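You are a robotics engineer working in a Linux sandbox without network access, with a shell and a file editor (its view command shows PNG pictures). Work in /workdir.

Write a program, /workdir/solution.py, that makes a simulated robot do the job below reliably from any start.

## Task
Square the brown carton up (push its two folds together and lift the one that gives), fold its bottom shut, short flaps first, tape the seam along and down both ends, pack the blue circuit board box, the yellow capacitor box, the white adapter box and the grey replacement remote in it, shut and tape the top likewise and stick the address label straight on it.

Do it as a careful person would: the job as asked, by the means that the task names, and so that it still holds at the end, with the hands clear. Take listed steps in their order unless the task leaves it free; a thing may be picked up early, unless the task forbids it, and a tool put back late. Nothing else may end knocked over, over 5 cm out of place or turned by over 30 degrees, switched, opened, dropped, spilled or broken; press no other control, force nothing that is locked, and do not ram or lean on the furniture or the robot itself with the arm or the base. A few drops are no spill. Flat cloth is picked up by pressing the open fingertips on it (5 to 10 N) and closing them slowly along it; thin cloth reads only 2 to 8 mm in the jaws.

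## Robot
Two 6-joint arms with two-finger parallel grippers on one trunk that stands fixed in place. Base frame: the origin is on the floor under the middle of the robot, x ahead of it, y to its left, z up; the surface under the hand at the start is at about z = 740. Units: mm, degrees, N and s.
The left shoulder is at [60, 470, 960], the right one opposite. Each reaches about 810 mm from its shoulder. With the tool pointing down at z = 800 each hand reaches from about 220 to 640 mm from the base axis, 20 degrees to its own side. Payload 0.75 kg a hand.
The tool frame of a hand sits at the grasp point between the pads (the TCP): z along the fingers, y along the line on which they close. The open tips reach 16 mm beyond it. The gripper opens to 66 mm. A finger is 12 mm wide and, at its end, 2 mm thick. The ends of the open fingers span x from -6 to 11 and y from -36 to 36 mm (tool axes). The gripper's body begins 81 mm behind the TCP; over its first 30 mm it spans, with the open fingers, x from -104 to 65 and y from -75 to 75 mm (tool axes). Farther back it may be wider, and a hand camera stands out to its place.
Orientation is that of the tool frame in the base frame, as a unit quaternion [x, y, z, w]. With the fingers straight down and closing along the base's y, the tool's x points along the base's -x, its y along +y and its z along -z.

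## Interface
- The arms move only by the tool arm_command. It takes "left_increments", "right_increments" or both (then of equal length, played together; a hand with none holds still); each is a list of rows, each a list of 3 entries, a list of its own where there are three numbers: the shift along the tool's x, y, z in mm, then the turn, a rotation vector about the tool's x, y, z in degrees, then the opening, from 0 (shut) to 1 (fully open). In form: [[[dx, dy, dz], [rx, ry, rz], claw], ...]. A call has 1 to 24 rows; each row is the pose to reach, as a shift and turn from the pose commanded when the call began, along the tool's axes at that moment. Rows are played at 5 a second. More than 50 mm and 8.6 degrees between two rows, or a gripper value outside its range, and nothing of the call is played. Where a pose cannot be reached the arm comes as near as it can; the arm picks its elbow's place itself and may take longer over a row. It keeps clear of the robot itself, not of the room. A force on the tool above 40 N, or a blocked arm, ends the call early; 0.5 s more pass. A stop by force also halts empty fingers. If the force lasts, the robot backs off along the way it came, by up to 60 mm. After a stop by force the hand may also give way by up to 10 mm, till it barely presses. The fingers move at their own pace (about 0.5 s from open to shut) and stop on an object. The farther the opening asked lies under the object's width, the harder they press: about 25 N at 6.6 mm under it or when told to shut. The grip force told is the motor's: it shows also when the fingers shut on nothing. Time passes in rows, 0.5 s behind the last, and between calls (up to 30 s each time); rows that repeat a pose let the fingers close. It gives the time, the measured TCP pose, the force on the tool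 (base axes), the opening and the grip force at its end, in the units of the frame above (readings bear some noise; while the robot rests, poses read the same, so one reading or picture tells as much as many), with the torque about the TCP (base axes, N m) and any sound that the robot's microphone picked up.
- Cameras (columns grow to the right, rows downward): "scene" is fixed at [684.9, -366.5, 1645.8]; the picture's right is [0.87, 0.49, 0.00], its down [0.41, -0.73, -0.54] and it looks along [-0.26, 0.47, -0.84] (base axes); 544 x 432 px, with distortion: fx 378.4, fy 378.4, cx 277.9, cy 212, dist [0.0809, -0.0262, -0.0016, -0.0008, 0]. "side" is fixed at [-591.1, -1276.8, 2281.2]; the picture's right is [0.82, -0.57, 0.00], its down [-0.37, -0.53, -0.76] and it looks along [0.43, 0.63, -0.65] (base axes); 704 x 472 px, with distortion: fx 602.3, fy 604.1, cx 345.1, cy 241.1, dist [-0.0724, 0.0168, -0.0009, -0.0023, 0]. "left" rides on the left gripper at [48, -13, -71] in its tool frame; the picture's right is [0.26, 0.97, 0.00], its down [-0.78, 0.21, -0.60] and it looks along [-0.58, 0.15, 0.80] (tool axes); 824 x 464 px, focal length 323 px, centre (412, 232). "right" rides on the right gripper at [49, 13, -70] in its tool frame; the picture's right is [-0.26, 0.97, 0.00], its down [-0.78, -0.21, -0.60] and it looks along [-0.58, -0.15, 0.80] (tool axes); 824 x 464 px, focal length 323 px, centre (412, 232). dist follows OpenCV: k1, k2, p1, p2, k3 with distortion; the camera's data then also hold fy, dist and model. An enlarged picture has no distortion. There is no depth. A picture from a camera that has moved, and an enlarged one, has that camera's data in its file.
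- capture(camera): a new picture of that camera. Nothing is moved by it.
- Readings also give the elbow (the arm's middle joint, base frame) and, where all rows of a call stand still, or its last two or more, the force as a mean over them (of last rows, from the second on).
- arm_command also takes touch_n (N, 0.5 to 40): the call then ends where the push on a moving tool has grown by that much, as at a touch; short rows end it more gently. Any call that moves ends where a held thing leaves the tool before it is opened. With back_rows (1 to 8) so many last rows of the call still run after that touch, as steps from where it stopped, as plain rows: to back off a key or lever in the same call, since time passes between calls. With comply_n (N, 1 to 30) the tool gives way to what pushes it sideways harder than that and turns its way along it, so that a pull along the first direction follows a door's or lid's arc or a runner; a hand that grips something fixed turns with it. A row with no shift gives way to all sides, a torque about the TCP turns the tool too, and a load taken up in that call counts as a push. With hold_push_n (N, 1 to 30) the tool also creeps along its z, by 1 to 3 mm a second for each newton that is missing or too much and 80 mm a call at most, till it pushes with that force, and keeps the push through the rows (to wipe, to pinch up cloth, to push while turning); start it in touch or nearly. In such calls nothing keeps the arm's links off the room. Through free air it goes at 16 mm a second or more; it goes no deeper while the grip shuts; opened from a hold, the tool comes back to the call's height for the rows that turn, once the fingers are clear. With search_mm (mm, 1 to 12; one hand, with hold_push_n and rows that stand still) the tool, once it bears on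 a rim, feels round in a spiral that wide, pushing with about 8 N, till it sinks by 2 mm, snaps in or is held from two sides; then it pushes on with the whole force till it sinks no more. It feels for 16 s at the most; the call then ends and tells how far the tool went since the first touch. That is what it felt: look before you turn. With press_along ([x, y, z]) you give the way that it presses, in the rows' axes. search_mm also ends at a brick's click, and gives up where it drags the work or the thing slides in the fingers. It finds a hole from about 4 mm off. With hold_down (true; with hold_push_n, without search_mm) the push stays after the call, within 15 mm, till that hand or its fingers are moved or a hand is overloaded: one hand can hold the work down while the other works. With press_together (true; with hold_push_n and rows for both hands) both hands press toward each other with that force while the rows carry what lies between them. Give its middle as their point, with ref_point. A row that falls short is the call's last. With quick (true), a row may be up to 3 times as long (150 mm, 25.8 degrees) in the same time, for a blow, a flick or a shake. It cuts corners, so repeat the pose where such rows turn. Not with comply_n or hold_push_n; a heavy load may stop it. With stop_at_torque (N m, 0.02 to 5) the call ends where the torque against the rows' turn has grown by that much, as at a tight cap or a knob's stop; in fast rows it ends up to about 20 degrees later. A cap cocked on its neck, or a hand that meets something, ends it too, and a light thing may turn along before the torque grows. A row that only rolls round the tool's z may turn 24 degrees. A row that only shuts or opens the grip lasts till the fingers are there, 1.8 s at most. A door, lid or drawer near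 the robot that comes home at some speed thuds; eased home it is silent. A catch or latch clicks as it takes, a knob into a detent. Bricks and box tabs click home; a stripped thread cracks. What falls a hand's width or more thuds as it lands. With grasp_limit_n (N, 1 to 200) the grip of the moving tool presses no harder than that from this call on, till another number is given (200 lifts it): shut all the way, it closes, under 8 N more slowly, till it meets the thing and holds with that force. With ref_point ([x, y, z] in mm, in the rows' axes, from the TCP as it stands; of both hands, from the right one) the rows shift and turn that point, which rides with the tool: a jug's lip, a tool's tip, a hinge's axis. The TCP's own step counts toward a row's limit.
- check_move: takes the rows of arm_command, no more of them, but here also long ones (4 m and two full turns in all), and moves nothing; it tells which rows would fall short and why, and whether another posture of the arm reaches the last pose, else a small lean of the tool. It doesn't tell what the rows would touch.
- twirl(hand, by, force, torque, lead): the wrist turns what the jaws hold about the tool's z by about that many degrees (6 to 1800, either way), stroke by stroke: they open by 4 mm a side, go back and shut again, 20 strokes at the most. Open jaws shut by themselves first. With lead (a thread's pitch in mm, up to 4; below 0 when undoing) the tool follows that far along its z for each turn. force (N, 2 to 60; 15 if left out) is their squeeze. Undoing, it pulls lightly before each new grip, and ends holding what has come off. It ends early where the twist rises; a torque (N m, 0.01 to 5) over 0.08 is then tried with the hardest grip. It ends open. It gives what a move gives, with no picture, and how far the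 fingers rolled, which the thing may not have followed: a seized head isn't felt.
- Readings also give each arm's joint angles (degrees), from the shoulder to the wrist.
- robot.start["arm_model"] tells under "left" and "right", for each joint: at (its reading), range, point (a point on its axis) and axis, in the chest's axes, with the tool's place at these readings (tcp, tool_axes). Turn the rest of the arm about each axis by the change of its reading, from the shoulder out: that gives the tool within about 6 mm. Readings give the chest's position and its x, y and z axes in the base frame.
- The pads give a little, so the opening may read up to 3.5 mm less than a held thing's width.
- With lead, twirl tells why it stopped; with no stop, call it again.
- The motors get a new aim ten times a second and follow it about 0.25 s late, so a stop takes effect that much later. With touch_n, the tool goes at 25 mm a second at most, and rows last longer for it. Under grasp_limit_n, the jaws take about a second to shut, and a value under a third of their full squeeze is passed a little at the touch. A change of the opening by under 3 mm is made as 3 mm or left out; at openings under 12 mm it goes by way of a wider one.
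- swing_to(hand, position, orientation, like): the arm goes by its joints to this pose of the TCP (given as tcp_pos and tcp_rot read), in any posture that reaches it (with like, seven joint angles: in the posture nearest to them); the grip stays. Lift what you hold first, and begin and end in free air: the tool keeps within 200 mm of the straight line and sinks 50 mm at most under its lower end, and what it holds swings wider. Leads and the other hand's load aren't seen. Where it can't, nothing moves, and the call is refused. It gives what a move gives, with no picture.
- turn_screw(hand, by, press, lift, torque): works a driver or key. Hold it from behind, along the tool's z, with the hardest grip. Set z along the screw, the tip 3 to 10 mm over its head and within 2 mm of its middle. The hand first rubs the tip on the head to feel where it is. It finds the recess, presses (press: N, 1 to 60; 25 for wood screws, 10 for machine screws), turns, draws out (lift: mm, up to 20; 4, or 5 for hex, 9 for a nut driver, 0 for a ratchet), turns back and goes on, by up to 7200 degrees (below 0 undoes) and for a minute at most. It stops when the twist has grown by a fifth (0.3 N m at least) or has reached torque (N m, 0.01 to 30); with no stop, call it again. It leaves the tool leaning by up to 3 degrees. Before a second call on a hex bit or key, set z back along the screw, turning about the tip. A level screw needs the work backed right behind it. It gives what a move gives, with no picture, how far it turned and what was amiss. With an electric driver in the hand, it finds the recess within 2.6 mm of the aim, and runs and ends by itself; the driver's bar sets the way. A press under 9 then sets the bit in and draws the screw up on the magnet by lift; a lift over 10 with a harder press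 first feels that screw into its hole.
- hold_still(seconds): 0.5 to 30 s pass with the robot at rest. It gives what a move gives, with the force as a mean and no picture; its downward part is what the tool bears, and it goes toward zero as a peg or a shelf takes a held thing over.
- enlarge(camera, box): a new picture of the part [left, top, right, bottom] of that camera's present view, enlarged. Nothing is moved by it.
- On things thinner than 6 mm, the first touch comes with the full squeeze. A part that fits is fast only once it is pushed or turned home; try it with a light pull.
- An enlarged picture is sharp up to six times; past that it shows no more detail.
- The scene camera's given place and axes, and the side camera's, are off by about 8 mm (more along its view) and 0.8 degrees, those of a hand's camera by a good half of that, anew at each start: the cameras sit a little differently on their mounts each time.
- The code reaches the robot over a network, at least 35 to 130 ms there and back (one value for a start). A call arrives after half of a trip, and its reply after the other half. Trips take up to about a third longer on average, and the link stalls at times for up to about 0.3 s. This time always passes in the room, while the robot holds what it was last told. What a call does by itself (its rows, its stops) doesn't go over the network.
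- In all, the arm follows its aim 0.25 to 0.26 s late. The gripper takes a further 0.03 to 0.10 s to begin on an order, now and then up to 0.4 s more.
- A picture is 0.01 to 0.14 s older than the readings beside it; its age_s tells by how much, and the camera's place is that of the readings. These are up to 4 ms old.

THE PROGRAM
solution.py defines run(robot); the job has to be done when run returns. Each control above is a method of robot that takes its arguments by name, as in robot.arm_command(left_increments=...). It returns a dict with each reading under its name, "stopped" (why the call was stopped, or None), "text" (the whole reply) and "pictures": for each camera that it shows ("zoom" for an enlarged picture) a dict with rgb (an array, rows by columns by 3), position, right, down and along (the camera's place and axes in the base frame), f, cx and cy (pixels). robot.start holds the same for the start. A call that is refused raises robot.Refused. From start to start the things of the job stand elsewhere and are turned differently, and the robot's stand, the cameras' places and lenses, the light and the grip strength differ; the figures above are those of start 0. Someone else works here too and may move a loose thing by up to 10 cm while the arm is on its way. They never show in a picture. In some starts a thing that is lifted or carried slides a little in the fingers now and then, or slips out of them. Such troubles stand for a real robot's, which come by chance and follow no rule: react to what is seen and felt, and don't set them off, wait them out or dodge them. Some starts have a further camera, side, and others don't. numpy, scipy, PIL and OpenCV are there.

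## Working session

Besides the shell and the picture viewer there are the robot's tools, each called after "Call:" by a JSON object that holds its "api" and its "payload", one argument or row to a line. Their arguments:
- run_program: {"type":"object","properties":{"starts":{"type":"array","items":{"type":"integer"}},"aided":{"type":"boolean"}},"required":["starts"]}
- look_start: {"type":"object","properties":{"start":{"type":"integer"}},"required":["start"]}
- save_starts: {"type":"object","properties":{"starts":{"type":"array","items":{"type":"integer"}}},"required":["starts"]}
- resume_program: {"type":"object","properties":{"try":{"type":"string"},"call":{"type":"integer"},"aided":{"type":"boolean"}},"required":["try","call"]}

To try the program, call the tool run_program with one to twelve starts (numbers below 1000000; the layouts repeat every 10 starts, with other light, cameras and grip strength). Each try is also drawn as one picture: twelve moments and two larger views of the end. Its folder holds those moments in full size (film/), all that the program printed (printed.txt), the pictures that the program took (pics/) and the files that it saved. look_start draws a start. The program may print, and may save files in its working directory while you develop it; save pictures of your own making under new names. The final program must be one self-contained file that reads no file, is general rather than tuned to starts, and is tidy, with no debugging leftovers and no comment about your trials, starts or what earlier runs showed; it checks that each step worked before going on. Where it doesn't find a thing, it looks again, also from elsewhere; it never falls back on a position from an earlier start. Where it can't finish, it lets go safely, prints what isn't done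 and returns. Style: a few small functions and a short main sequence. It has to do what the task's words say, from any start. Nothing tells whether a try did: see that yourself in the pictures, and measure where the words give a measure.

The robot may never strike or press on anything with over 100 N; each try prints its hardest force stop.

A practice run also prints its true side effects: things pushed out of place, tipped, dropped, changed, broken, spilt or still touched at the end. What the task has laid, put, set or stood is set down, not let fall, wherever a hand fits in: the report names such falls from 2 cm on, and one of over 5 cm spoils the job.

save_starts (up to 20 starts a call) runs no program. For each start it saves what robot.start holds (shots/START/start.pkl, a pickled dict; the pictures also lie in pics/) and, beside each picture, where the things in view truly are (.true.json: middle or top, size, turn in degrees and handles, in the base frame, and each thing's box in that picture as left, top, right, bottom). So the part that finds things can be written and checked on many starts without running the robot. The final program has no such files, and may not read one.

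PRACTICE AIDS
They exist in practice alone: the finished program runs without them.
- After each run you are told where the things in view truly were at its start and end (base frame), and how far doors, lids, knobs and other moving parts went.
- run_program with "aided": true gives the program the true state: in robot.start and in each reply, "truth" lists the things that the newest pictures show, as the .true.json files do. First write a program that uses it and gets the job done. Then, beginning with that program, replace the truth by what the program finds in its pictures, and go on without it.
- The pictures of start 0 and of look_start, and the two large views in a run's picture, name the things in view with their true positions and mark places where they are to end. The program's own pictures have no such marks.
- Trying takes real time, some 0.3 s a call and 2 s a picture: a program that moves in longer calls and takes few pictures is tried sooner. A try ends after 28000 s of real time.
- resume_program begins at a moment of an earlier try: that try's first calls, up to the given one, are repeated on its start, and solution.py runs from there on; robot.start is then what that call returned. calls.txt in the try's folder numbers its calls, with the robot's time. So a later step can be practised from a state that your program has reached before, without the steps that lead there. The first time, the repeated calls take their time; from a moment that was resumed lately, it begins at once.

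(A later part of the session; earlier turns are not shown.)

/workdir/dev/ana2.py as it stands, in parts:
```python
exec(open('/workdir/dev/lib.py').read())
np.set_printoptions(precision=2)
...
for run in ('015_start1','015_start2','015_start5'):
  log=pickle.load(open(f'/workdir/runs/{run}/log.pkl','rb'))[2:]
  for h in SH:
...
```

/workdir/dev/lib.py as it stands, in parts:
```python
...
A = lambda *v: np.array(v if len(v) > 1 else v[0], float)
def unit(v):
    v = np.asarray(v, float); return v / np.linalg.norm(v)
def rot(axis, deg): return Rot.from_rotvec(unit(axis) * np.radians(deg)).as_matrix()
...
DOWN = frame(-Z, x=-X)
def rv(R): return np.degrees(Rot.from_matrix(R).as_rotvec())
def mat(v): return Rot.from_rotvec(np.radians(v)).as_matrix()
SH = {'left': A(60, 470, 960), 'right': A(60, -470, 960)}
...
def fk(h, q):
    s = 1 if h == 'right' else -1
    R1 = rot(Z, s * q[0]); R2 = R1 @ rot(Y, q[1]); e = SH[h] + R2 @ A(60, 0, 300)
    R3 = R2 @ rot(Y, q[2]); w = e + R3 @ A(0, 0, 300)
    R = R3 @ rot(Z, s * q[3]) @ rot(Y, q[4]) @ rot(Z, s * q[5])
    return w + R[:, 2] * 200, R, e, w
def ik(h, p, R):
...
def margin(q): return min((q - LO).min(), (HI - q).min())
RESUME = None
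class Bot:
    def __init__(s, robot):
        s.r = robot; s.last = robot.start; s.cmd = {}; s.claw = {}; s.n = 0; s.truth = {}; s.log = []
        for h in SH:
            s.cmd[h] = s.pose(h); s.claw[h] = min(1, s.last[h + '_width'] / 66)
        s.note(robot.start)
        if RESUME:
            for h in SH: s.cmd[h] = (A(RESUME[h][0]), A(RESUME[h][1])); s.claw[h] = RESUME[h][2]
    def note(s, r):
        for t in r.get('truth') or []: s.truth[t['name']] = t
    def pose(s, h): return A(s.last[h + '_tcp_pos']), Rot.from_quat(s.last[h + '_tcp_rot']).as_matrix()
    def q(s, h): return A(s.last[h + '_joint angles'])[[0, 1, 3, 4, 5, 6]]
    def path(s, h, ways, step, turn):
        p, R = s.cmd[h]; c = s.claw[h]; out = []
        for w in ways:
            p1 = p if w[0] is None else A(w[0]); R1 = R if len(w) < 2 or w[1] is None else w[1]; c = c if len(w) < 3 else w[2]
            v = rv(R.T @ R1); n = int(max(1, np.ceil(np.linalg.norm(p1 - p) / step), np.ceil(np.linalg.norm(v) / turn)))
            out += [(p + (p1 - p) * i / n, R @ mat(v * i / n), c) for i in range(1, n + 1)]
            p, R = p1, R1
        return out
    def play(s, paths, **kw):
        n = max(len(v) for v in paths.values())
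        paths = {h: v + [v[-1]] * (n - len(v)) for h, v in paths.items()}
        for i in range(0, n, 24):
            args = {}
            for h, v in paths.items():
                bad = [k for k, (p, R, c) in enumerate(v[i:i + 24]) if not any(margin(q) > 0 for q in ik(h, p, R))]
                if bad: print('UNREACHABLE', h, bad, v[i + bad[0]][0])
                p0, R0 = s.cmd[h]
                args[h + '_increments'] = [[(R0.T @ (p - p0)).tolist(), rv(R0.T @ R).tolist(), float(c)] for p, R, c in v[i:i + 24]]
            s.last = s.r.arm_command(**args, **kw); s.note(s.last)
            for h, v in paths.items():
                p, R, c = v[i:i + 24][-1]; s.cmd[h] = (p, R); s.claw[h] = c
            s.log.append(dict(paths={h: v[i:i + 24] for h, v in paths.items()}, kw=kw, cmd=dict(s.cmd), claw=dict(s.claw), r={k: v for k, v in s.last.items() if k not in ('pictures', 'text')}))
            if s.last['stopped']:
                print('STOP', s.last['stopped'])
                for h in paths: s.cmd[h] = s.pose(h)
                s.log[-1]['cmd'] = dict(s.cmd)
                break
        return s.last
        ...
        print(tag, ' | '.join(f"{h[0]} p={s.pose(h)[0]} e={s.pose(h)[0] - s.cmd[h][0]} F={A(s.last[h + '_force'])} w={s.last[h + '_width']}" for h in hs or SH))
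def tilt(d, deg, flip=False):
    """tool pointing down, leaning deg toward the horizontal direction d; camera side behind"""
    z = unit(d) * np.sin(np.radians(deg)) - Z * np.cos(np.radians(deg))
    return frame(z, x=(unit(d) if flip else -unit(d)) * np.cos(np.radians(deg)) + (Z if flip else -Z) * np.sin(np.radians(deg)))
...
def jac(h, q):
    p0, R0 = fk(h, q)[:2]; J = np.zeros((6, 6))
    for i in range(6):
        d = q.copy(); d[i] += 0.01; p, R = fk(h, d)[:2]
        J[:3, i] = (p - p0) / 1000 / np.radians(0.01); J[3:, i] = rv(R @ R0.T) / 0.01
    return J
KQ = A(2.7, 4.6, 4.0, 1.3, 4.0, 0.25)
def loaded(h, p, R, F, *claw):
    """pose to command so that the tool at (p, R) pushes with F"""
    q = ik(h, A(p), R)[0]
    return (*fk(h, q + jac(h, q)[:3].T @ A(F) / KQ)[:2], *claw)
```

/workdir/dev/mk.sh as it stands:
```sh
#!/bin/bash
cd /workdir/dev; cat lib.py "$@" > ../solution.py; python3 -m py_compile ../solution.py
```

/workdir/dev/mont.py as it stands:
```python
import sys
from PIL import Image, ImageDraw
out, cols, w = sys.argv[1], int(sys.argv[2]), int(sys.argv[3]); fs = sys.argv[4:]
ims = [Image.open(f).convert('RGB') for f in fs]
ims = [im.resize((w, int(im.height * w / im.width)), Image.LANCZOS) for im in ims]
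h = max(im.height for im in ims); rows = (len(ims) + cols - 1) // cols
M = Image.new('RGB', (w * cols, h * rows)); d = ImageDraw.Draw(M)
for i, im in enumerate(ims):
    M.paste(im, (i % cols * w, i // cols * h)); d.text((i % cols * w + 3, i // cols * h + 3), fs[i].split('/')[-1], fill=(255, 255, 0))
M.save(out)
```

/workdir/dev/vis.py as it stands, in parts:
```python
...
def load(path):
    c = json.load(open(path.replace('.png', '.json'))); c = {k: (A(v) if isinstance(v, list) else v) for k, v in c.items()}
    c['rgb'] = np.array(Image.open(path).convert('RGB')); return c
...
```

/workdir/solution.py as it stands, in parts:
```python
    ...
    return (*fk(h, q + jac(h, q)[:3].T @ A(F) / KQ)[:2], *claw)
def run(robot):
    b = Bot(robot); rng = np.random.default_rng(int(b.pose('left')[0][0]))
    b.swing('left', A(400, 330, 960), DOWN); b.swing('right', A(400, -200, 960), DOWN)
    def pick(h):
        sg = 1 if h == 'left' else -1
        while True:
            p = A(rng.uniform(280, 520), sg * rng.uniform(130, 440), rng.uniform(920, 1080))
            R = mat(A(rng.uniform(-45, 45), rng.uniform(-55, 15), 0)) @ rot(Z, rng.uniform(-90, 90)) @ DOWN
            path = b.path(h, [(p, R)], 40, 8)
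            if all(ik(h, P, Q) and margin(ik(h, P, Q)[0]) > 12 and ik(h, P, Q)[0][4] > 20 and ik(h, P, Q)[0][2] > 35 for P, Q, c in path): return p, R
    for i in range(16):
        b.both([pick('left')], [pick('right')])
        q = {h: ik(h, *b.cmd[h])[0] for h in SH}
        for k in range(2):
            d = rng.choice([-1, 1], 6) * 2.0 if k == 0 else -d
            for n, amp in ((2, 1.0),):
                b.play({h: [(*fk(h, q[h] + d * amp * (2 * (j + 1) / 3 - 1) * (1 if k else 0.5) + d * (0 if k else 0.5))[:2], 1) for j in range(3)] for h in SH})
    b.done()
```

View /tmp/m.png

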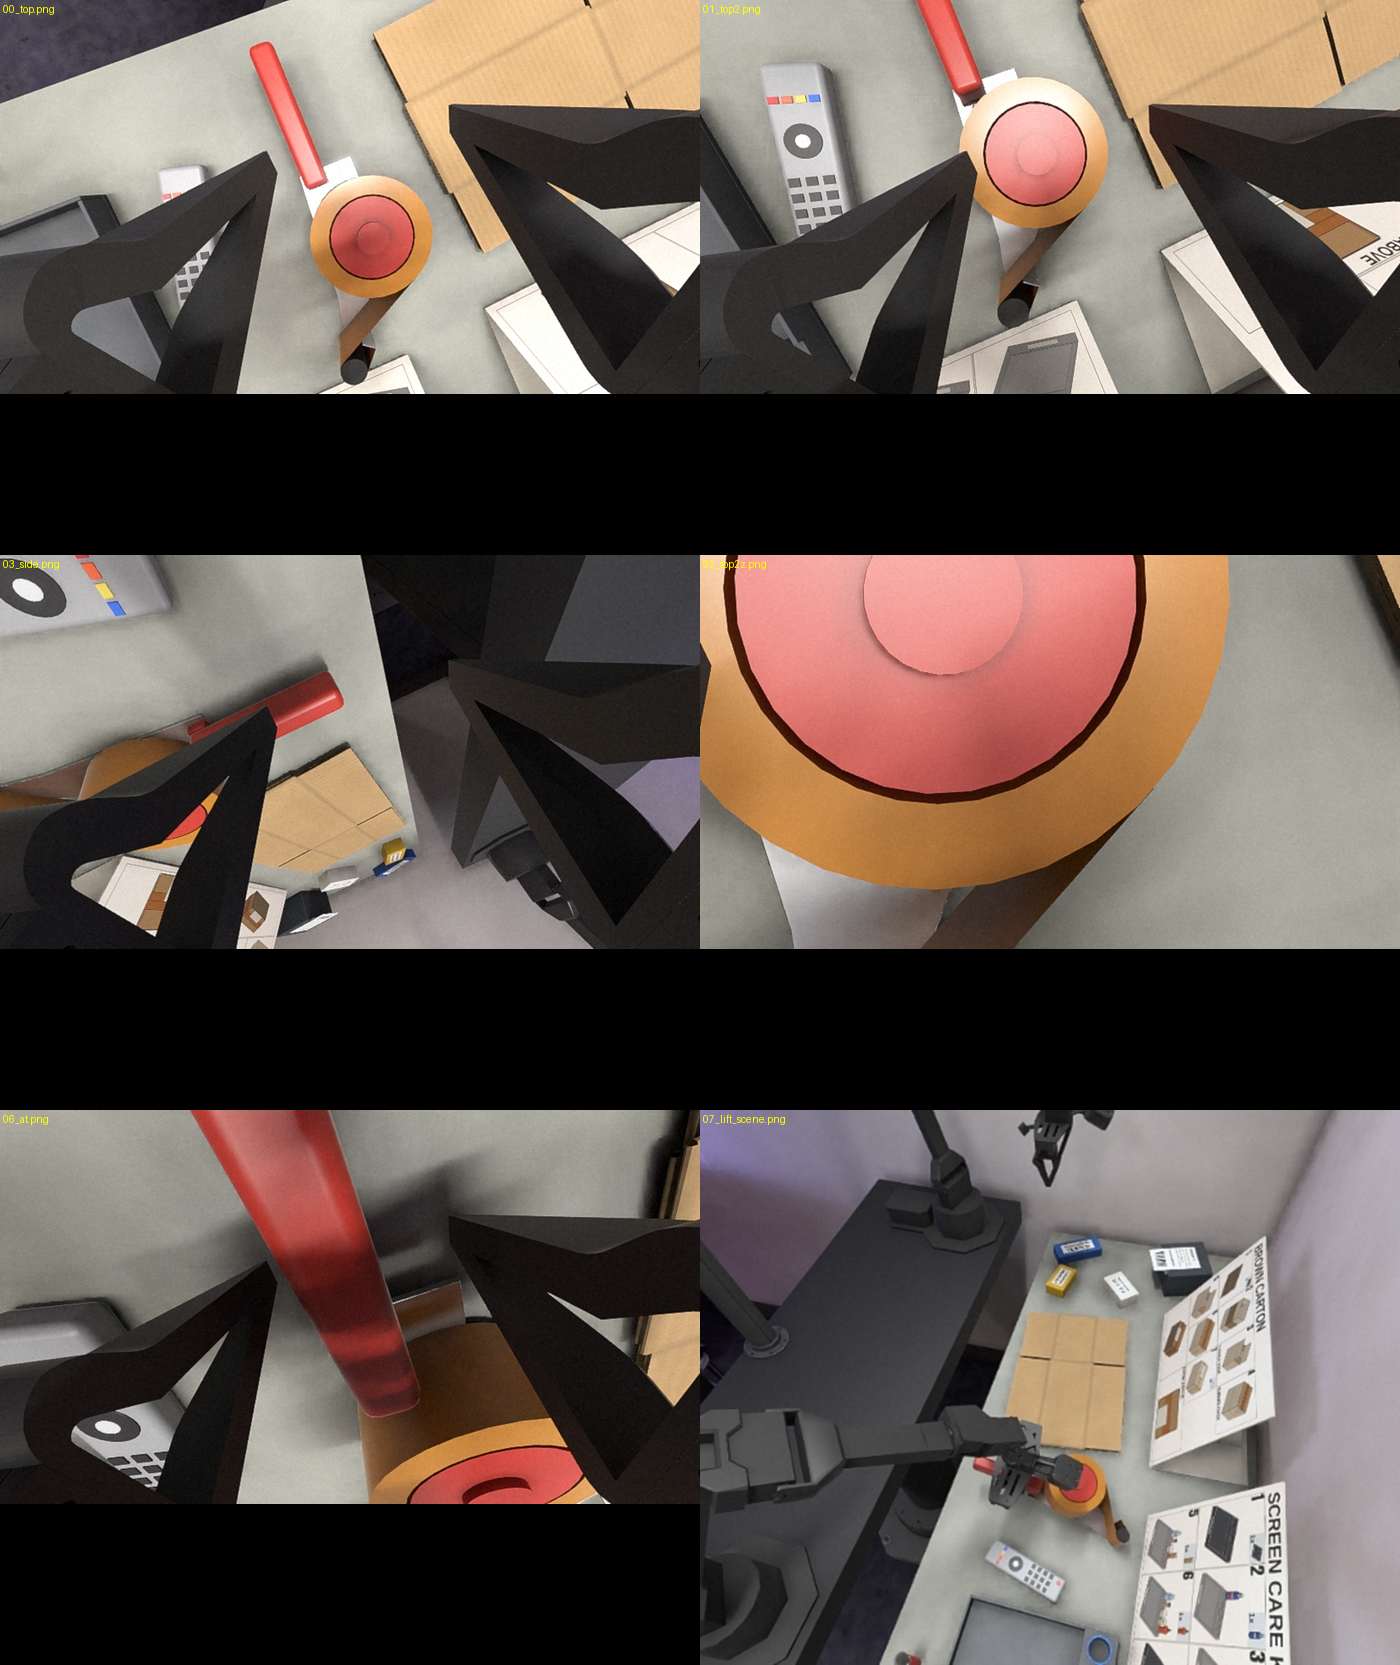

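```bash
cd /workdir/dev; cp lib.py lib1.py; python3 - <<'E'
s=open('lib1.py').read()
head=s[:s.index('RESUME = None')]
tail=s[s.index('def tilt('):s.index('def loaded(')]
body='''RESUME = None
def near(h, p, R, q0):
    c = [q for q in ik(h, A(p), R) if margin(q) > 0]
    return min(c, key=lambda q: np.abs(q - q0).sum()) if c else None
def slack(h, q):
    p, R, e, w = fk(h, q); rad = unit((w - SH[h]) * [1, 1, 0]); g = A((e - SH[h]) @ rad, (w - e) @ rad, (p - w) @ rad) / 300
    return A(0, 0.15 + g @ [0.98, 0.7, 0.38], 0.28, 0, 0, 0), A(0.16, max(0.4, 0.6 + g @ [0.36, 0.29, 0]), 0.42, 0.17, 0.24, 0.17)
class Arm:
    def __init__(s, h, r):
        s.h = h; s.claw = min(1, r[h + '_width'] / 66); s.load = np.zeros(3); s.sync(r)
    def sync(s, r):
        h = s.h; s.p = A(r[h + '_tcp_pos']); s.R = Rot.from_quat(r[h + '_tcp_rot']).as_matrix(); s.sent = (s.p, s.R)
        s.q = A(r[h + '_joint angles'])[[0, 1, 3, 4, 5, 6]]; s.side = np.zeros(6); s.trim = np.zeros(6); s.F = np.zeros(3)
    def order(s, p, R, claw, F):
        q = near(s.h, p, R, s.q)
        if q is None: raise Exception(f'UNREACHABLE {s.h} {p} z={R[:, 2]} {ik(s.h, A(p), R)}')
        if np.abs(q - s.q).max() > 45: print('JUMP', s.h, s.q, q)
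        s.side = np.clip(s.side + (q - s.q) / 0.15, -1, 1); s.p, s.R, s.q, s.claw, s.F = p, R, q, claw, F
        sag, fric = slack(s.h, q)
        return (*fk(s.h, q - sag + 0.9 * fric * s.side + s.trim + jac(s.h, q)[:3].T @ (F + s.load) / KQ)[:2], claw)
def W(p=None, R=None, claw=None, F=None): return (p, R, claw, F)
class Bot:
    def __init__(s, robot):
        s.r = robot; s.last = robot.start; s.n = 0; s.truth = {}; s.log = []
        s.arm = {h: Arm(h, s.last) for h in SH}; s.note(robot.start); s.mem = {}
        if RESUME:
            st = pickle.loads(RESUME)
            for h in SH: s.arm[h].__dict__.update(st[h])
            s.mem = st.get('mem', {})
        s.L, s.R = s.arm['left'], s.arm['right']
    def note(s, r):
        for t in r.get('truth') or []: s.truth[t['name']] = t
    def keep(s): s.log.append(dict(t=s.last['time_s'], state=pickle.dumps({**{h: a.__dict__ for h, a in s.arm.items()}, 'mem': s.mem}), r={k: v for k, v in s.last.items() if k not in ('pictures', 'text', 'truth')}))
    def pose(s, h): return A(s.last[h + '_tcp_pos']), Rot.from_quat(s.last[h + '_tcp_rot']).as_matrix()
    def q(s, h): return A(s.last[h + '_joint angles'])[[0, 1, 3, 4, 5, 6]]
    def move(s, left=None, right=None, step=30, turn=6, **kw):
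        """ways of the two hands are matched one by one"""
        ways = {h: w for h, w in (('left', left), ('right', right)) if w}; rows = {h: [] for h in ways}
        for i in range(max(map(len, ways.values()))):
            legs = {}
            for h, w in ways.items():
                a = s.arm[h]; w = (*w[i], None, None, None) if i < len(w) else (None,) * 4
                p, R, c, F = [d if v is None else v for v, d in zip(w, (a.p, a.R, a.claw, a.F if w[0] is None else np.zeros(3)))]
                legs[h] = (a.p, A(p) - a.p, a.R, rv(a.R.T @ R), c, a.F, A(F) - a.F)
            n = int(max(np.ceil(max(np.linalg.norm(l[1]) / step, np.linalg.norm(l[3]) / turn, np.linalg.norm(l[6]) / 4, 0.1) - 1e-6) for l in legs.values()))
            for k in np.arange(1, n + 1) / n:
                new = {h: s.arm[h].order(p + d * k, R @ mat(v * k), c, F + G * k) for h, (p, d, R, v, c, F, G) in legs.items()}
                old = {h: rows[h][-1] if rows[h] else s.arm[h].sent for h in ways}
                m = int(max(np.ceil(max(np.linalg.norm(new[h][0] - old[h][0]) / 49, np.linalg.norm(rv(old[h][1].T @ new[h][1])) / 8.5, 0.1)) for h in ways))
                for h in ways:
                    (p, R), (p1, R1, c) = old[h][:2], new[h]
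                    rows[h] += [(p + (p1 - p) * j / m, R @ mat(rv(R.T @ R1) * j / m), c) for j in range(1, m + 1)]
        for i in range(0, len(rows[h]), 24):
            args = {}
            for h in ways:
                p0, R0 = s.arm[h].sent; part = rows[h][i:i + 24]; s.arm[h].sent = part[-1][:2]
                args[h + '_increments'] = [[(R0.T @ (p - p0)).tolist(), rv(R0.T @ R).tolist(), float(c)] for p, R, c in part]
            s.last = s.r.arm_command(**args, **kw); s.note(s.last)
            if s.last['stopped']:
                print('STOP', s.last['time_s'], s.last['stopped'][:150])
                for a in s.arm.values(): a.sync(s.last)
                break
        s.keep()
        return not s.last['stopped']
    def go(s, h, *ways, **kw): return s.move(**{h: ways}, **kw)
    def settle(s, *hs, tol=2.0, n=2):
        for _ in range(n):
            off = [h for h in hs if np.linalg.norm(s.pose(h)[0] - s.arm[h].p) > tol]
            for h in off:
                a = s.arm[h]; e = a.q - s.q(h); big = np.abs(e) > 0.1; same = np.sign(e) * a.side > 0.5
                a.trim = a.trim + np.where(big, e * np.where(same, 1, 0.3), 0); a.side = np.where(big, np.sign(e), a.side)
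            if off: s.move(**{h: [W()] for h in off})
    def swing(s, h, p, R, flip=0):
        a = s.arm[h]; q = ik(h, A(p), R)[flip]
        s.last = s.r.swing_to(hand=h, position=list(map(float, p)), orientation=Rot.from_matrix(R).as_quat().tolist(), like=np.insert(q, 2, 0).tolist())
        a.sync(s.last); a.p, a.R, a.q, a.sent = A(p), R, q, (A(p), R); s.keep()
    def snap(s, name, cam='scene', box=None):
        r = s.r.capture(camera=cam) if box is None else s.r.enlarge(camera=cam, box=[int(v) for v in box])
        s.note(r); p = r['pictures']['zoom' if box else cam]
        Image.fromarray(p['rgb']).save(f'{s.n:02d}_{name}.png'); s.n += 1
        return p
    def zoom(s, name, P, r=60, cam='scene'):
        c = s.r.capture(camera=cam)['pictures'][cam]; d = A(P) - c['position']; z = d @ c['along']; H, Wd = c['rgb'].shape[:2]
        u = np.clip(c['cx'] + c['f'] * (d @ c['right']) / z, r, Wd - r); v = np.clip(c['cy'] + c['f'] * (d @ c['down']) / z, r * .75, H - r * .75)
        return s.snap(name, cam, [u - r, v - r * .75, u + r, v + r * .75])
    def done(s): pickle.dump(s.log, open('log.pkl', 'wb'))
    def st(s, tag, cams=('scene',), save=True):
        s.truth = {}
        for c in cams: s.snap(tag + '_' + c, c) if save else s.note(s.r.capture(camera=c))
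        T = s.truth; o = [tag]
        for n, t in T.items():
            if n == 'brown carton': o.append(f"C{t['centre']} y{t['yaw']} t{t['tilt']}")
        o += [''.join(w[0] for w in n.split()[2:]) + f"={t['now']:.0f}" for n, t in sorted(T.items()) if 'now' in t and 'carton' in n]
        print(' '.join(o).replace('.0', ''))
    def br(s, tag, *hs):
        print(tag, s.last['time_s'], ' | '.join(f"{h[0]} p={s.pose(h)[0]} e={s.pose(h)[0] - s.arm[h].p} r={rv(s.pose(h)[1] @ s.arm[h].R.T)} F={A(s.last[h + '_force']).round()} w={s.last[h + '_width']}" for h in hs or SH))
'''
open('lib.py','w').write(head+body+tail)
E
cat > mk.py <<'E'
#!/usr/bin/env python3
"""mk.py exp.py [run_prefix call]  (call: number, or t=SECONDS for the last call at that time)"""
import sys, pickle, glob, py_compile, os
os.chdir('/workdir/dev')
src = open('lib.py').read()
if len(sys.argv) > 2:
    d = glob.glob(f'/workdir/runs/{sys.argv[2]}*')[0]
    calls = [l.split() for l in open(d + '/calls.txt') if l[0].isdigit()]
    a = sys.argv[3] if len(sys.argv) > 3 else calls[-1][0]
    n = int([c for c in calls if float(c[1]) <= float(a[2:]) + 0.051][-1][0]) if a.startswith('t=') else int(a)
    t = float([c for c in calls if int(c[0]) == n][0][1])
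    e = [e for e in pickle.load(open(d + '/log.pkl', 'rb')) if e['t'] <= t + 0.051][-1]; print('resume', os.path.basename(d), n, t, e['t'])
    src = src.replace('RESUME = None', 'RESUME = ' + repr(e['state']))
open('../solution.py', 'w').write(src + open(sys.argv[1]).read() + '''
def run(robot):
    b = Bot(robot)
    try: main(b)
    except Exception:
        import traceback; print(traceback.format_exc()[-600:])
    b.done()
'''); py_compile.compile('../solution.py', doraise=True)
E
cat > g1.py <<'E'
def gun(b, tag):
    b.truth = {}
    for c in ('scene', 'right'): b.snap(tag + c, c)
    t = b.truth['red tape gun']; p, R = b.pose('right')
    print(tag, t, 'in tool: c', R.T @ (A(t['centre']) - p), 'h', R.T @ (A(t['handles'][0]) - p))
def main(b):
    b.st('s', ('scene', 'right')); t = b.truth['red tape gun']
    G = rot(Z, t['yaw']); O = A(t['centre']) - G @ A(-141.5, 50.5, 0)
    T = 30; Rg = rot(Y, -T) @ DOWN; pg = A(-185, 31, -4)
    def at(O, G): return O + G @ pg, G @ Rg
    p, R = at(O, G)
    b.swing('right', p - R[:, 2] * 100, R); b.go('right', W(p - R[:, 2] * 50, claw=0.8)); b.br('pre', 'right')
    b.go('right', W(p), step=15); b.br('in', 'right'); b.settle('right'); b.br('settled', 'right'); gun(b, 'at')
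    b.go('right', W(claw=0)); b.br('grip', 'right'); gun(b, 'grip')
    b.go('right', W(p + Z * 80, F=Z * 4), step=8); b.br('lift', 'right'); gun(b, 'lift')
    b.r.hold_still(seconds=5); gun(b, 'wait')
    G1 = np.column_stack([-Z, X, -Y]); p1, R1 = at(A(420, -100, 800), G1)
    b.go('right', W(p1, R1, F=Z * 4), step=10, turn=4); b.br('up', 'right'); print(b.q('right')); gun(b, 'up')
E
./mk.py g1.py
```

```text
(no output)
```

Call:
{"api": "run_program", "payload": {
  "starts": [3],
  "aided": true
}}

```text
start 3: the program ran to its end; ended at 24 s after 20 calls; force stops 0; side effects: so gun is still touched; picture: runs/016_start3/film.png
truly, at the start (base frame, mm): brown carton middle [421.0, 206.0, 742.0], turned -83.0 degrees; blue circuit board box middle [353.0, 543.0, 753.0], turned 30.0 degrees; brown carton inside top [376.0, 201.0, 818.0], turned -83.0 degrees; yellow capacitor box middle [340.0, 414.0, 755.0], turned -103.0 degrees; white adapter box middle [496.0, 416.0, 757.0], turned -49.0 degrees; grey replacement remote middle [451.0, -303.0, 749.0], turned -15.0 degrees; address label middle [614.0, 496.0, 815.0], turned -73.0 degrees; brown carton back bottom flap middle [350.0, 47.0, 751.0], turned to 0.0 degrees (shut 90.0, open 0.0); brown carton back wall middle [438.0, 58.0, 751.0], turned to 178.0 degrees (shut 90.0, open 0.0); brown carton right wall middle [442.0, 23.0, 744.0], turned to 2.0 degrees (shut 90.0, open 0.0); brown carton front bottom flap middle [332.0, 196.0, 742.0], turned to 0.0 degrees (shut 90.0, open 0.0); brown carton left bottom flap middle [332.0, 231.0, 748.0], turned to 0.0 degrees (shut 90.0, open 0.0); red tape gun middle [466.0, -152.0, 769.0], turned 0.0 degrees; brown carton back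 top flap middle [526.0, 68.0, 751.0], turned to 0.0 degrees (shut 90.0, open 0.0); brown carton left wall middle [417.0, 241.0, 748.0], turned to 2.0 degrees (shut 90.0, open 0.0); brown carton front top flap middle [509.0, 217.0, 742.0], turned to 0.0 degrees (shut 90.0, open 0.0)
truly, at the end (base frame, mm): brown carton middle [421.0, 206.0, 742.0], turned -83.0 degrees; blue circuit board box middle [353.0, 543.0, 753.0], turned 30.0 degrees; brown carton inside top [376.0, 201.0, 818.0], turned -83.0 degrees; yellow capacitor box middle [340.0, 414.0, 755.0], turned -103.0 degrees; white adapter box middle [496.0, 416.0, 757.0], turned -49.0 degrees; grey replacement remote middle [451.0, -303.0, 749.0], turned -15.0 degrees; address label middle [614.0, 496.0, 815.0], turned -73.0 degrees; red tape gun middle [479.0, -100.0, 937.0], turned 93.0 degrees; brown carton right wall middle [442.0, 23.0, 744.0], turned to 2.0 degrees (shut 90.0, open 0.0); brown carton back wall middle [438.0, 58.0, 751.0], turned to 178.0 degrees (shut 90.0, open 0.0); brown carton back top flap middle [526.0, 68.0, 751.0], turned to 0.0 degrees (shut 90.0, open 0.0); brown carton back bottom flap middle [350.0, 47.0, 751.0], turned to 0.0 degrees (shut 90.0, open 0.0); brown carton left bottom flap middle [332.0, 231.0, 748.0], turned to 0.0 degrees (shut 90.0, open 0.0); brown carton left wall middle [417.0, 241.0, 748.0], turned to 2.0 degrees (shut 90.0, open 0.0); brown carton front bottom flap middle [332.0, 196.0, 742.0], turned to 0.0 degrees (shut 90.0, open 0.0); brown carton left top flap middle [501.0, 251.0, 748.0], turned to 0.0 degrees (shut 90.0, open 0.0)
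truly, parts that move: brown carton back bottom flap turns from 90 (shut) to 0 (open) degrees: 0 at the start, 0 to 0 on the way, 0 at the end; brown carton back wall turns from 90 (shut) to 0 (open) degrees: 178 at the start, 178 to 178 on the way, 178 at the end; brown carton right wall turns from 90 (shut) to 0 (open) degrees: 2 at the start, 2 to 2 on the way, 2 at the end; brown carton front bottom flap turns from 90 (shut) to 0 (open) degrees: 0 at the start, 0 to 0 on the way, 0 at the end; brown carton left bottom flap turns from 90 (shut) to 0 (open) degrees: 0 at the start, 0 to 0 on the way, 0 at the end; brown carton back top flap turns from 90 (shut) to 0 (open) degrees: 0 at the start, 0 to 0 on the way, 0 at the end; brown carton left wall turns from 90 (shut) to 0 (open) degrees: 2 at the start, 2 to 2 on the way, 2 at the end; brown carton front top flap turns from 90 (shut) to 0 (open) degrees: 0 at the start, 0 to 0 on the way, 0 at the end
s C[421, 206, 742] y-83 t0 bbf=0 btf=0 bw=178 fbf=0 ftf=0 lbf=0 lw=2 rw=2
pre 3.5 r p=[ 397.3 -171.3  809.9] e=[-0.2  0.2  1.6] r=[ 0.  -0.1 -0.1] F=[-4. -6.  3.] w=53.1
in 5.0 r p=[ 422.6 -171.7  766.7] e=[ 0.1 -0.2  1.7] r=[ 0.  -0.1  0. ] F=[-4. -5.  5.] w=53.1
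settled 5.0 r p=[ 422.6 -171.7  766.7] e=[ 0.1 -0.2  1.7] r=[ 0.  -0.1  0. ] F=[-4. -5.  5.] w=53.1
at {'name': 'red tape gun', 'centre': [466.0, -152.0, 769.0], 'size': [307.0, 125.0, 58.0], 'yaw': 0.0, 'tilt': 0, 'foot_top_z': [740.0, 798.0], 'handles': [[373.0, -170.0, 769.0]]} in tool: c [-38.7  19.7  19.8] h [ 41.7   1.7 -26.9]
grip 6.5 r p=[ 423.7 -170.5  767.3] e=[1.2 1.  2.3] r=[ 0.2 -0.3  0.5] F=[-4. -3.  4.] w=22.8
grip {'name': 'red tape gun', 'centre': [466.0, -153.0, 769.0], 'size': [307.0, 125.0, 58.0], 'yaw': 1.0, 'tilt': 0, 'foot_top_z': [740.0, 798.0], 'handles': [[373.0, -173.0, 769.0]]} in tool: c [-37.5  17.1  20. ] h [ 42.9  -2.  -27. ]
lift 9.5 r p=[ 421.6 -172.2  840.7] e=[-0.9 -0.7 -4.3] r=[-0.5  0.7 -0. ] F=[-0.  0. -9.] w=21.6
lift {'name': 'red tape gun', 'centre': [469.0, -159.0, 835.0], 'size': [307.0, 125.0, 58.0], 'yaw': -3.0, 'tilt': 12, 'foot_top_z': [772.0, 898.0], 'handles': [[376.0, -172.0, 852.0]]} in tool: c [-38.6  13.3  28.1] h [ 34.2   0.1 -32.2]
wait {'name': 'red tape gun', 'centre': [470.0, -158.0, 838.0], 'size': [307.0, 125.0, 58.0], 'yaw': -3.0, 'tilt': 12, 'foot_top_z': [776.0, 901.0], 'handles': [[378.0, -171.0, 854.0]]} in tool: c [-40.9  14.2  26. ] h [ 31.5   1.1 -33. ]
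up 23.3 r p=[451.5 -96.7 980.7] e=[ 0.5 -0.7 -4.3] r=[-0.6  0.4  0.2] F=[11.  5. -7.] w=21.6
[27.2 22.9 93.  69.5 55.2 78.3]
up {'name': 'red tape gun', 'centre': [479.0, -100.0, 937.0], 'size': [307.0, 125.0, 58.0], 'yaw': 93.0, 'tilt': 101, 'foot_top_z': [779.0, 1095.0], 'handles': [[463.0, -116.0, 1029.0]]} in tool: c [-39.2  27.8  19.2] h [ 31.8  11.1 -41.2]
```

```bash
cd /workdir/runs/016_start3; ls; python3 ../../dev/mont.py /tmp/m.png 2 560 *liftscene.png *liftright.png *upscene.png *upright.png
```

```text
00_s_scene.png
01_s_right.png
02_atscene.png
03_atright.png
04_gripscene.png
05_gripright.png
06_liftscene.png
07_liftright.png
08_waitscene.png
09_waitright.png
10_upscene.png
11_upright.png
calls.txt
film
film.png
log.pkl
pics
printed.txt
solution.py
```

View /tmp/m.png

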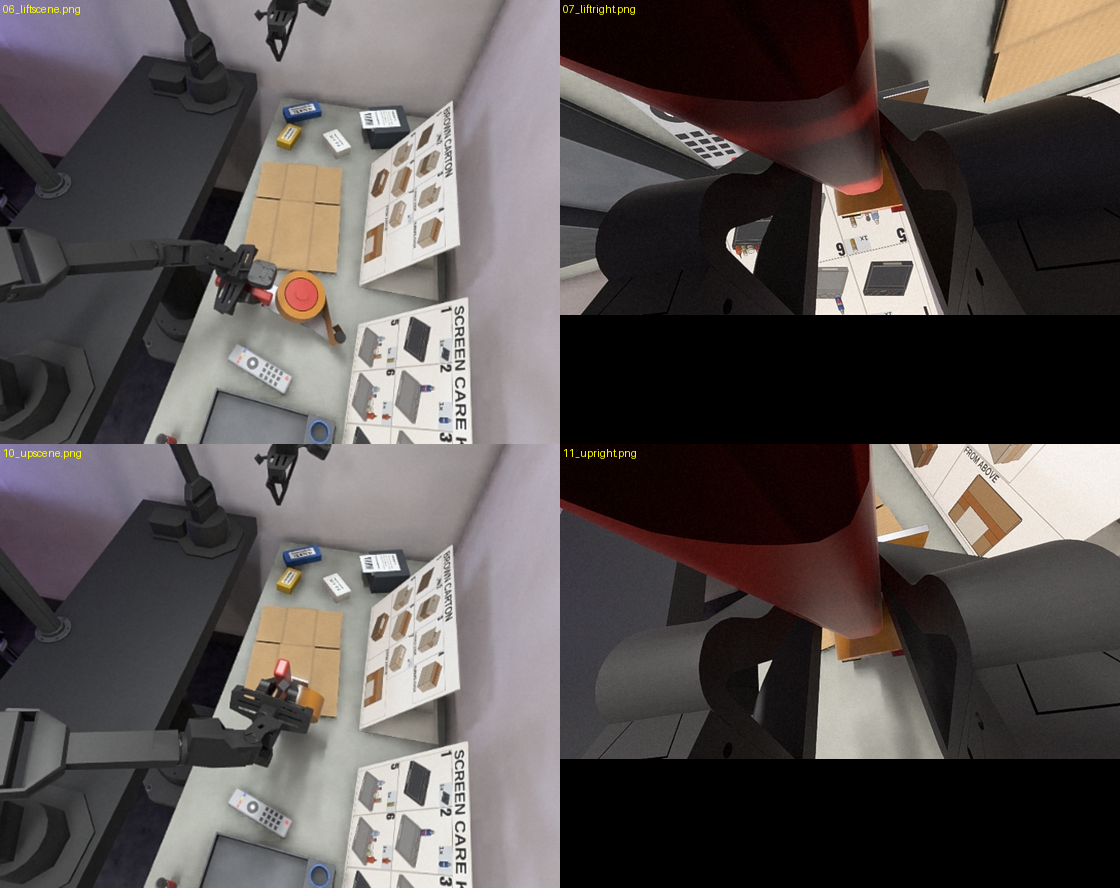

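```bash
cd /workdir/dev; cat > g2.py <<'E'
def gun(b, tag, save=True):
    b.truth = {}
    b.snap(tag, 'left'); b.note(b.r.capture(camera='scene'))
    t = b.truth['red tape gun']; p, R = b.pose('right')
    print(tag, t['centre'], t['yaw'], t['tilt'], t['foot_top_z'], 'tool c', R.T @ (A(t['centre']) - p), 'h', R.T @ (A(t['handles'][0]) - p), 'F', A(b.last['right_force']), 'w', b.last['right_width'], 'C', b.truth.get('brown carton', {}).get('centre'), [v for n, v in b.truth.items() if 'tape' in n and 'gun' not in n])
T = 40; Rg = rot(Y, -T) @ DOWN; pg = A(-185, 31, -4)
def at(O, G, F=None): return W(O + G @ pg, G @ Rg, None, F)
def main(b):
    b.st('s', ('scene', 'right'), False); t = b.truth['red tape gun']
    G = rot(Z, t['yaw']); O = A(t['centre']) - G @ A(-141.5, 50.5, 0)
    p, R = at(O, G)[:2]
    b.swing('right', p - R[:, 2] * 100, R); b.go('right', W(p - R[:, 2] * 50, claw=0.8))
    b.go('right', W(p), step=15); b.go('right', W(claw=0)); b.R.load = Z * 5
    b.go('right', W(p + Z * 80), step=8)
    RL = tilt(-Y, 30); b.swing('left', A(420, 260, 860), RL); b.go('left', W(A(420, 230, 765), RL, 1, -Z * 10))
    G1 = np.column_stack([-Z, X, -Y])
    b.go('right', at(A(480, 20, 810), G1), step=15, turn=4); gun(b, 'up')
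    b.go('right', at(A(520, 40, 765), G1, -Z * 8), step=5); gun(b, 'down'); print(b.last['text'][:200])
    for x in (490, 440, 380):
        b.go('right', at(A(x, 40, 765), G1, -Z * 8 - X * 2), step=8); gun(b, f'x{x}'); print([l for l in b.last['text'].split('\n') if 'sound' in l or 'hear' in l])
    b.go('right', at(A(370, 40, 790), G1), step=8); gun(b, 'raise')
    for a in (30, 50, 70):
        b.go('right', at(A(370, 40, 790), rot(Y, a) @ G1), step=8); gun(b, f'cut{a}'); print([l for l in b.last['text'].split('\n') if 'sound' in l or 'hear' in l])
    b.go('right', at(A(330, 40, 830), rot(Y, 70) @ G1), step=8); gun(b, f'away')
    b.zoom('z', A(450, 40, 750), 70)
E
./mk.py g2.py
```

```text
(no output)
```

Call:
{"api": "run_program", "payload": {
  "starts": [3],
  "aided": true
}}

```text
start 3: the program ran to its end; ended at 20 s after 13 calls; force stops 0; side effects: so carton left is still touched; so gun is still touched; picture: runs/017_start3/film.png
truly, at the start (base frame, mm): brown carton middle [421.0, 206.0, 742.0], turned -83.0 degrees; blue circuit board box middle [353.0, 543.0, 753.0], turned 30.0 degrees; brown carton inside top [376.0, 201.0, 818.0], turned -83.0 degrees; yellow capacitor box middle [340.0, 414.0, 755.0], turned -103.0 degrees; white adapter box middle [496.0, 416.0, 757.0], turned -49.0 degrees; grey replacement remote middle [451.0, -303.0, 749.0], turned -15.0 degrees; address label middle [614.0, 496.0, 815.0], turned -73.0 degrees; brown carton back bottom flap middle [350.0, 47.0, 751.0], turned to 0.0 degrees (shut 90.0, open 0.0); brown carton back wall middle [438.0, 58.0, 751.0], turned to 178.0 degrees (shut 90.0, open 0.0); brown carton right wall middle [442.0, 23.0, 744.0], turned to 2.0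 degrees (shut 90.0, open 0.0); brown carton front bottom flap middle [332.0, 196.0, 742.0], turned to 0.0 degrees (shut 90.0, open 0.0); brown carton left bottom flap middle [332.0, 231.0, 748.0], turned to 0.0 degrees (shut 90.0, open 0.0); red tape gun middle [466.0, -152.0, 769.0], turned 0.0 degrees; brown carton back top flap middle [526.0, 68.0, 751.0], turned to 0.0 degrees (shut 90.0, open 0.0); brown carton left wall middle [417.0, 241.0, 748.0], turned to 2.0 degrees (shut 90.0, open 0.0); brown carton front top flap middle [509.0, 217.0, 742.0], turned to 0.0 degrees (shut 90.0, open 0.0)
truly, at the end (base frame, mm): blue circuit board box middle [353.0, 543.0, 753.0], turned 30.0 degrees; brown carton inside top [382.0, 196.0, 818.0], turned -84.0 degrees; yellow capacitor box middle [340.0, 414.0, 755.0], turned -103.0 degrees; white adapter box middle [496.0, 416.0, 757.0], turned -49.0 degrees; grey replacement remote middle [451.0, -303.0, 749.0], turned -15.0 degrees; address label middle [614.0, 496.0, 815.0], turned -73.0 degrees; brown carton left wall middle [422.0, 236.0, 748.0], turned to 2.0 degrees (shut 90.0, open 0.0); red tape gun middle [533.0, 14.0, 960.0], turned 87.0 degrees; brown carton left bottom flap middle [338.0, 227.0, 748.0], turned to 0.0 degrees (shut 90.0, open 0.0); brown carton left top flap middle [507.0, 246.0, 748.0], turned to 0.0 degrees (shut 90.0, open 0.0); brown carton front bottom flap middle [338.0, 191.0, 742.0], turned to 0.0 degrees (shut 90.0, open 0.0); brown carton front top flap middle [514.0, 212.0, 742.0], turned to 0.2 degrees (shut 90.0, open 0.0); brown carton back wall middle [443.0, 53.0, 751.0], turned to 178.0 degrees (shut 90.0, open 0.0); brown carton back bottom flap middle [355.0, 43.0,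 751.0], turned to 0.0 degrees (shut 90.0, open 0.0); brown carton back top flap middle [531.0, 63.0, 751.0], turned to 0.0 degrees (shut 90.0, open 0.0); brown carton right wall middle [447.0, 17.0, 744.0], turned to 2.0 degrees (shut 90.0, open 0.0)
truly, parts that move: brown carton back bottom flap turns from 90 (shut) to 0 (open) degrees: 0 at the start, 0 to 0 on the way, 0 at the end; brown carton back wall turns from 90 (shut) to 0 (open) degrees: 178 at the start, 178 to 178 on the way, 178 at the end; brown carton right wall turns from 90 (shut) to 0 (open) degrees: 2 at the start, 2 to 2 on the way, 2 at the end; brown carton front bottom flap turns from 90 (shut) to 0 (open) degrees: 0 at the start, 0 to 0 on the way, 0 at the end; brown carton left bottom flap turns from 90 (shut) to 0 (open) degrees: 0 at the start, 0 to 0 on the way, 0 at the end; brown carton back top flap turns from 90 (shut) to 0 (open) degrees: 0 at the start, 0 to 0 on the way, 0 at the end; brown carton left wall turns from 90 (shut) to 0 (open) degrees: 2 at the start, 2 to 2 on the way, 2 at the end; brown carton front top flap turns from 90 (shut) to 0 (open) degrees: 0 at the start, 0 to 0.2 on the way, 0.2 at the end
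s C[421, 206, 742] y-83 t0 bbf=0 btf=0 bw=178 fbf=0 ftf=0 lbf=0 lw=2 rw=2
up [533.0, 14.0, 960.0] 87.0 95 [804.0, 1115.0] tool c [-35.9  22.   18.6] h [ 31.4   4.6 -46. ] F [-14.2 -11.4  -6.5] w 21.9 C None []
*{h: ways}, **kw)
                                      ~~~~~~^^^^^^^^^^^^^^^^^^^
  File "solution.py", line 92, in move
    new = {h: s.arm[h].order(p + d * k, R @ mat(v * k), c, F + G * k) for h, (p, d, R, v, c, F, G) in legs.items()}
              ~~~~~~~~~~~~~~^^^^^^^^^^^^^^^^^^^^^^^^^^^^^^^^^^^^^^^^^
  File "solution.py", line 61, in order
    if q is None: raise Exception(f'UNREACHABLE {s.h} {p} z={R[:, 2]} {ik(s.h, A(p), R)}')
                  ^^^^^^^^^^^^^^^^^^^^^^^^^^^^^^^^^^^^^^^^^^^^^^^^^^^^^^^^^^^^^^^^^^^^^^^^
Exception: UNREACHABLE right [535.6  36.3 967.3] z=[-0.   0.8 -0.6] []
```

```bash
cd /workdir/dev; python3 - <<'E'
s=open('g2.py').read()
a=s.index("    b.st('s'"); c=s.index("    G1 = np")
s=s[:a]+s[c:]
s=s.replace("    b.go('right', at(A(480, 20, 810), G1), step=15, turn=4); gun(b, 'up')\n","")
s=s.replace("520, 40","490, 0").replace("(490, 440, 380)","(460, 410, 360)").replace(", 40, ",", 0, ").replace("370","350").replace("330","310")
open('g3.py','w').write(s)
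E
./mk.py g3.py 017 t=19.9; tail -4 ../runs/017*/calls.txt
```

```text
resume 017_start3 13 19.9 19.5
10 17.7 s arm_command
11 19.5 s arm_command
12 19.6 s capture
13 19.9 s capture
```

Call:
{"api": "resume_program", "payload": {
  "try": "017_start3",
  "call": 13,
  "aided": true
}}

```text
start 3: the program ran to its end; ended at 35 s after 18 calls; force stops 0; side effects: so carton left is still touched; so gun is still touched; picture: runs/018_start3/film.png
truly, at the start (base frame, mm): brown carton middle [421.0, 206.0, 742.0], turned -83.0 degrees; blue circuit board box middle [353.0, 543.0, 753.0], turned 30.0 degrees; brown carton inside top [376.0, 201.0, 818.0], turned -83.0 degrees; yellow capacitor box middle [340.0, 414.0, 755.0], turned -103.0 degrees; white adapter box middle [496.0, 416.0, 757.0], turned -49.0 degrees; grey replacement remote middle [451.0, -303.0, 749.0], turned -15.0 degrees; address label middle [614.0, 496.0, 815.0], turned -73.0 degrees; brown carton back bottom flap middle [350.0, 47.0, 751.0], turned to 0.0 degrees (shut 90.0, open 0.0); brown carton back wall middle [438.0, 58.0, 751.0], turned to 178.0 degrees (shut 90.0, open 0.0); brown carton right wall middle [442.0, 23.0, 744.0], turned to 2.0 degrees (shut 90.0, open 0.0); brown carton front bottom flap middle [332.0, 196.0, 742.0], turned to 0.0 degrees (shut 90.0, open 0.0); brown carton left bottom flap middle [332.0, 231.0, 748.0], turned to 0.0 degrees (shut 90.0, open 0.0); red tape gun middle [466.0, -152.0, 769.0], turned 0.0 degrees; brown carton back top flap middle [526.0, 68.0, 751.0], turned to 0.0 degrees (shut 90.0, open 0.0); brown carton left wall middle [417.0, 241.0, 748.0], turned to 2.0 degrees (shut 90.0, open 0.0); brown carton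 front top flap middle [509.0, 217.0, 742.0], turned to 0.0 degrees (shut 90.0, open 0.0)
truly, at the end (base frame, mm): blue circuit board box middle [353.0, 543.0, 753.0], turned 30.0 degrees; brown carton inside top [383.0, 196.0, 818.0], turned -84.0 degrees; yellow capacitor box middle [340.0, 414.0, 755.0], turned -103.0 degrees; white adapter box middle [496.0, 416.0, 757.0], turned -49.0 degrees; grey replacement remote middle [451.0, -303.0, 749.0], turned -15.0 degrees; address label middle [614.0, 496.0, 815.0], turned -73.0 degrees; brown carton left wall middle [424.0, 235.0, 748.0], turned to 2.0 degrees (shut 90.0, open 0.0); red tape gun middle [466.0, -2.0, 897.0], turned 170.0 degrees; brown carton left bottom flap middle [339.0, 226.0, 748.0], turned to 0.0 degrees (shut 90.0, open 0.0); brown carton left top flap middle [508.0, 245.0, 748.0], turned to 0.0 degrees (shut 90.0, open 0.0); brown carton front bottom flap middle [339.0, 191.0, 742.0], turned to 0.0 degrees (shut 90.0, open 0.0); brown carton front top flap middle [516.0, 210.0, 742.0], turned to 0.2 degrees (shut 90.0, open 0.0); brown carton back wall middle [444.0, 52.0, 751.0], turned to 178.0 degrees (shut 90.0, open 0.0); brown carton back bottom flap middle [356.0, 42.0, 751.0], turned to 0.5 degrees (shut 90.0, open 0.0); brown carton back top flap middle [532.0, 61.0, 751.0], turned to 0.0 degrees (shut 90.0, open 0.0); brown carton right wall middle [448.0, 16.0, 744.0], turned to 2.0 degrees (shut 90.0, open 0.0)
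truly, parts that move: brown carton back bottom flap turns from 90 (shut) to 0 (open) degrees: 0 at the start, 0 to 0.5 on the way, 0.5 at the end; brown carton back wall turns from 90 (shut) to 0 (open) degrees: 178 at the start, 178 to 178 on the way, 178 at the end; brown carton right wall turns from 90 (shut) to 0 (open) degrees: 2 at the start, 2 to 2 on the way, 2 at the end; brown carton front bottom flap turns from 90 (shut) to 0 (open) degrees: 0 at the start, 0 to 0 on the way, 0 at the end; brown carton left bottom flap turns from 90 (shut) to 0 (open) degrees: 0 at the start, 0 to 0 on the way, 0 at the end; brown carton back top flap turns from 90 (shut) to 0 (open) degrees: 0 at the start, 0 to 0 on the way, 0 at the end; brown carton left wall turns from 90 (shut) to 0 (open) degrees: 2 at the start, 2 to 2 on the way, 2 at the end; brown carton front top flap turns from 90 (shut) to 0 (open) degrees: 0 at the start, 0 to 0.2 on the way, 0.2 at the end
down [545.0, -10.0, 908.0] 79.0 93 [753.0, 1063.0] tool c [-39.   23.4  19.9] h [ 29.4   6.  -43.5] F [-3.3 -0.9 -2.7] w 21.9 C None []
time_s: 22.8
left_tcp_pos: [421.1, 230.7, 768.1]
left_tcp_rot: [0.686, 0.681, -0.18, 0.183]
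left_force: [-6.6, 6.4, 17.0]
left_ft_torque: [0.09, -0.22, -0.01]
left_width: 65.1
left_gripper_force: 0.1

x460 [513.0, -7.0, 906.0] 93.0 93 [751.0, 1062.0] tool c [-38.7  24.8  19.5] h [ 30.9   7.  -43.6] F [12.6  8.4  2.8] w 21.9 C None []
[]
x410 [463.0, -5.0, 906.0] 92.0 93 [751.0, 1061.0] tool c [-39.5  25.5  20.2] h [ 30.2   7.9 -42.9] F [9.7 7.5 2.1] w 21.9 C None []
[]
x360 [414.0, -6.0, 905.0] 100.0 93 [750.0, 1061.0] tool c [-40.7  25.3  20.4] h [ 29.3   8.3 -42.1] F [7.9 6.8 1. ] w 21.9 C None []
[]
raise [404.0, -7.0, 926.0] 108.0 92 [770.0, 1082.0] tool c [-39.5  25.   20.3] h [ 30.4   7.9 -42.3] F [ 2.5  1.9 -8.9] w 21.9 C None []
cut30 [466.0, -2.0, 897.0] 170.0 93 [731.0, 1062.0] tool c [-32.2  16.4  21.3] h [ 33.5  -0.5 -44.2] F [-14.9  -9.7  -5.4] w 21.9 C None []
[]
*{h: ways}, **kw)
                                      ~~~~~~^^^^^^^^^^^^^^^^^^^
  File "solution.py", line 92, in move
    new = {h: s.arm[h].order(p + d * k, R @ mat(v * k), c, F + G * k) for h, (p, d, R, v, c, F, G) in legs.items()}
              ~~~~~~~~~~~~~~^^^^^^^^^^^^^^^^^^^^^^^^^^^^^^^^^^^^^^^^^
  File "solution.py", line 61, in order
    if q is None: raise Exception(f'UNREACHABLE {s.h} {p} z={R[:, 2]} {ik(s.h, A(p), R)}')
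                  ^^^^^^^^^^^^^^^^^^^^^^^^^^^^^^^^^^^^^^^^^^^^^^^^^^^^^^^^^^^^^^^^^^^^^^^^
Exception: UNREACHABLE right [492.8   4.  907.2] z=[-0.4  0.8 -0.5] []
```

```bash
cd /workdir/runs/018_start3; ls; python3 ../../dev/mont.py /tmp/m.png 2 620 00*.png 03*.png 04*.png 05*.png
```

```text
00_down.png
01_x460.png
02_x410.png
03_x360.png
04_raise.png
05_cut30.png
calls.txt
film
film.png
log.pkl
pics
printed.txt
solution.py
```

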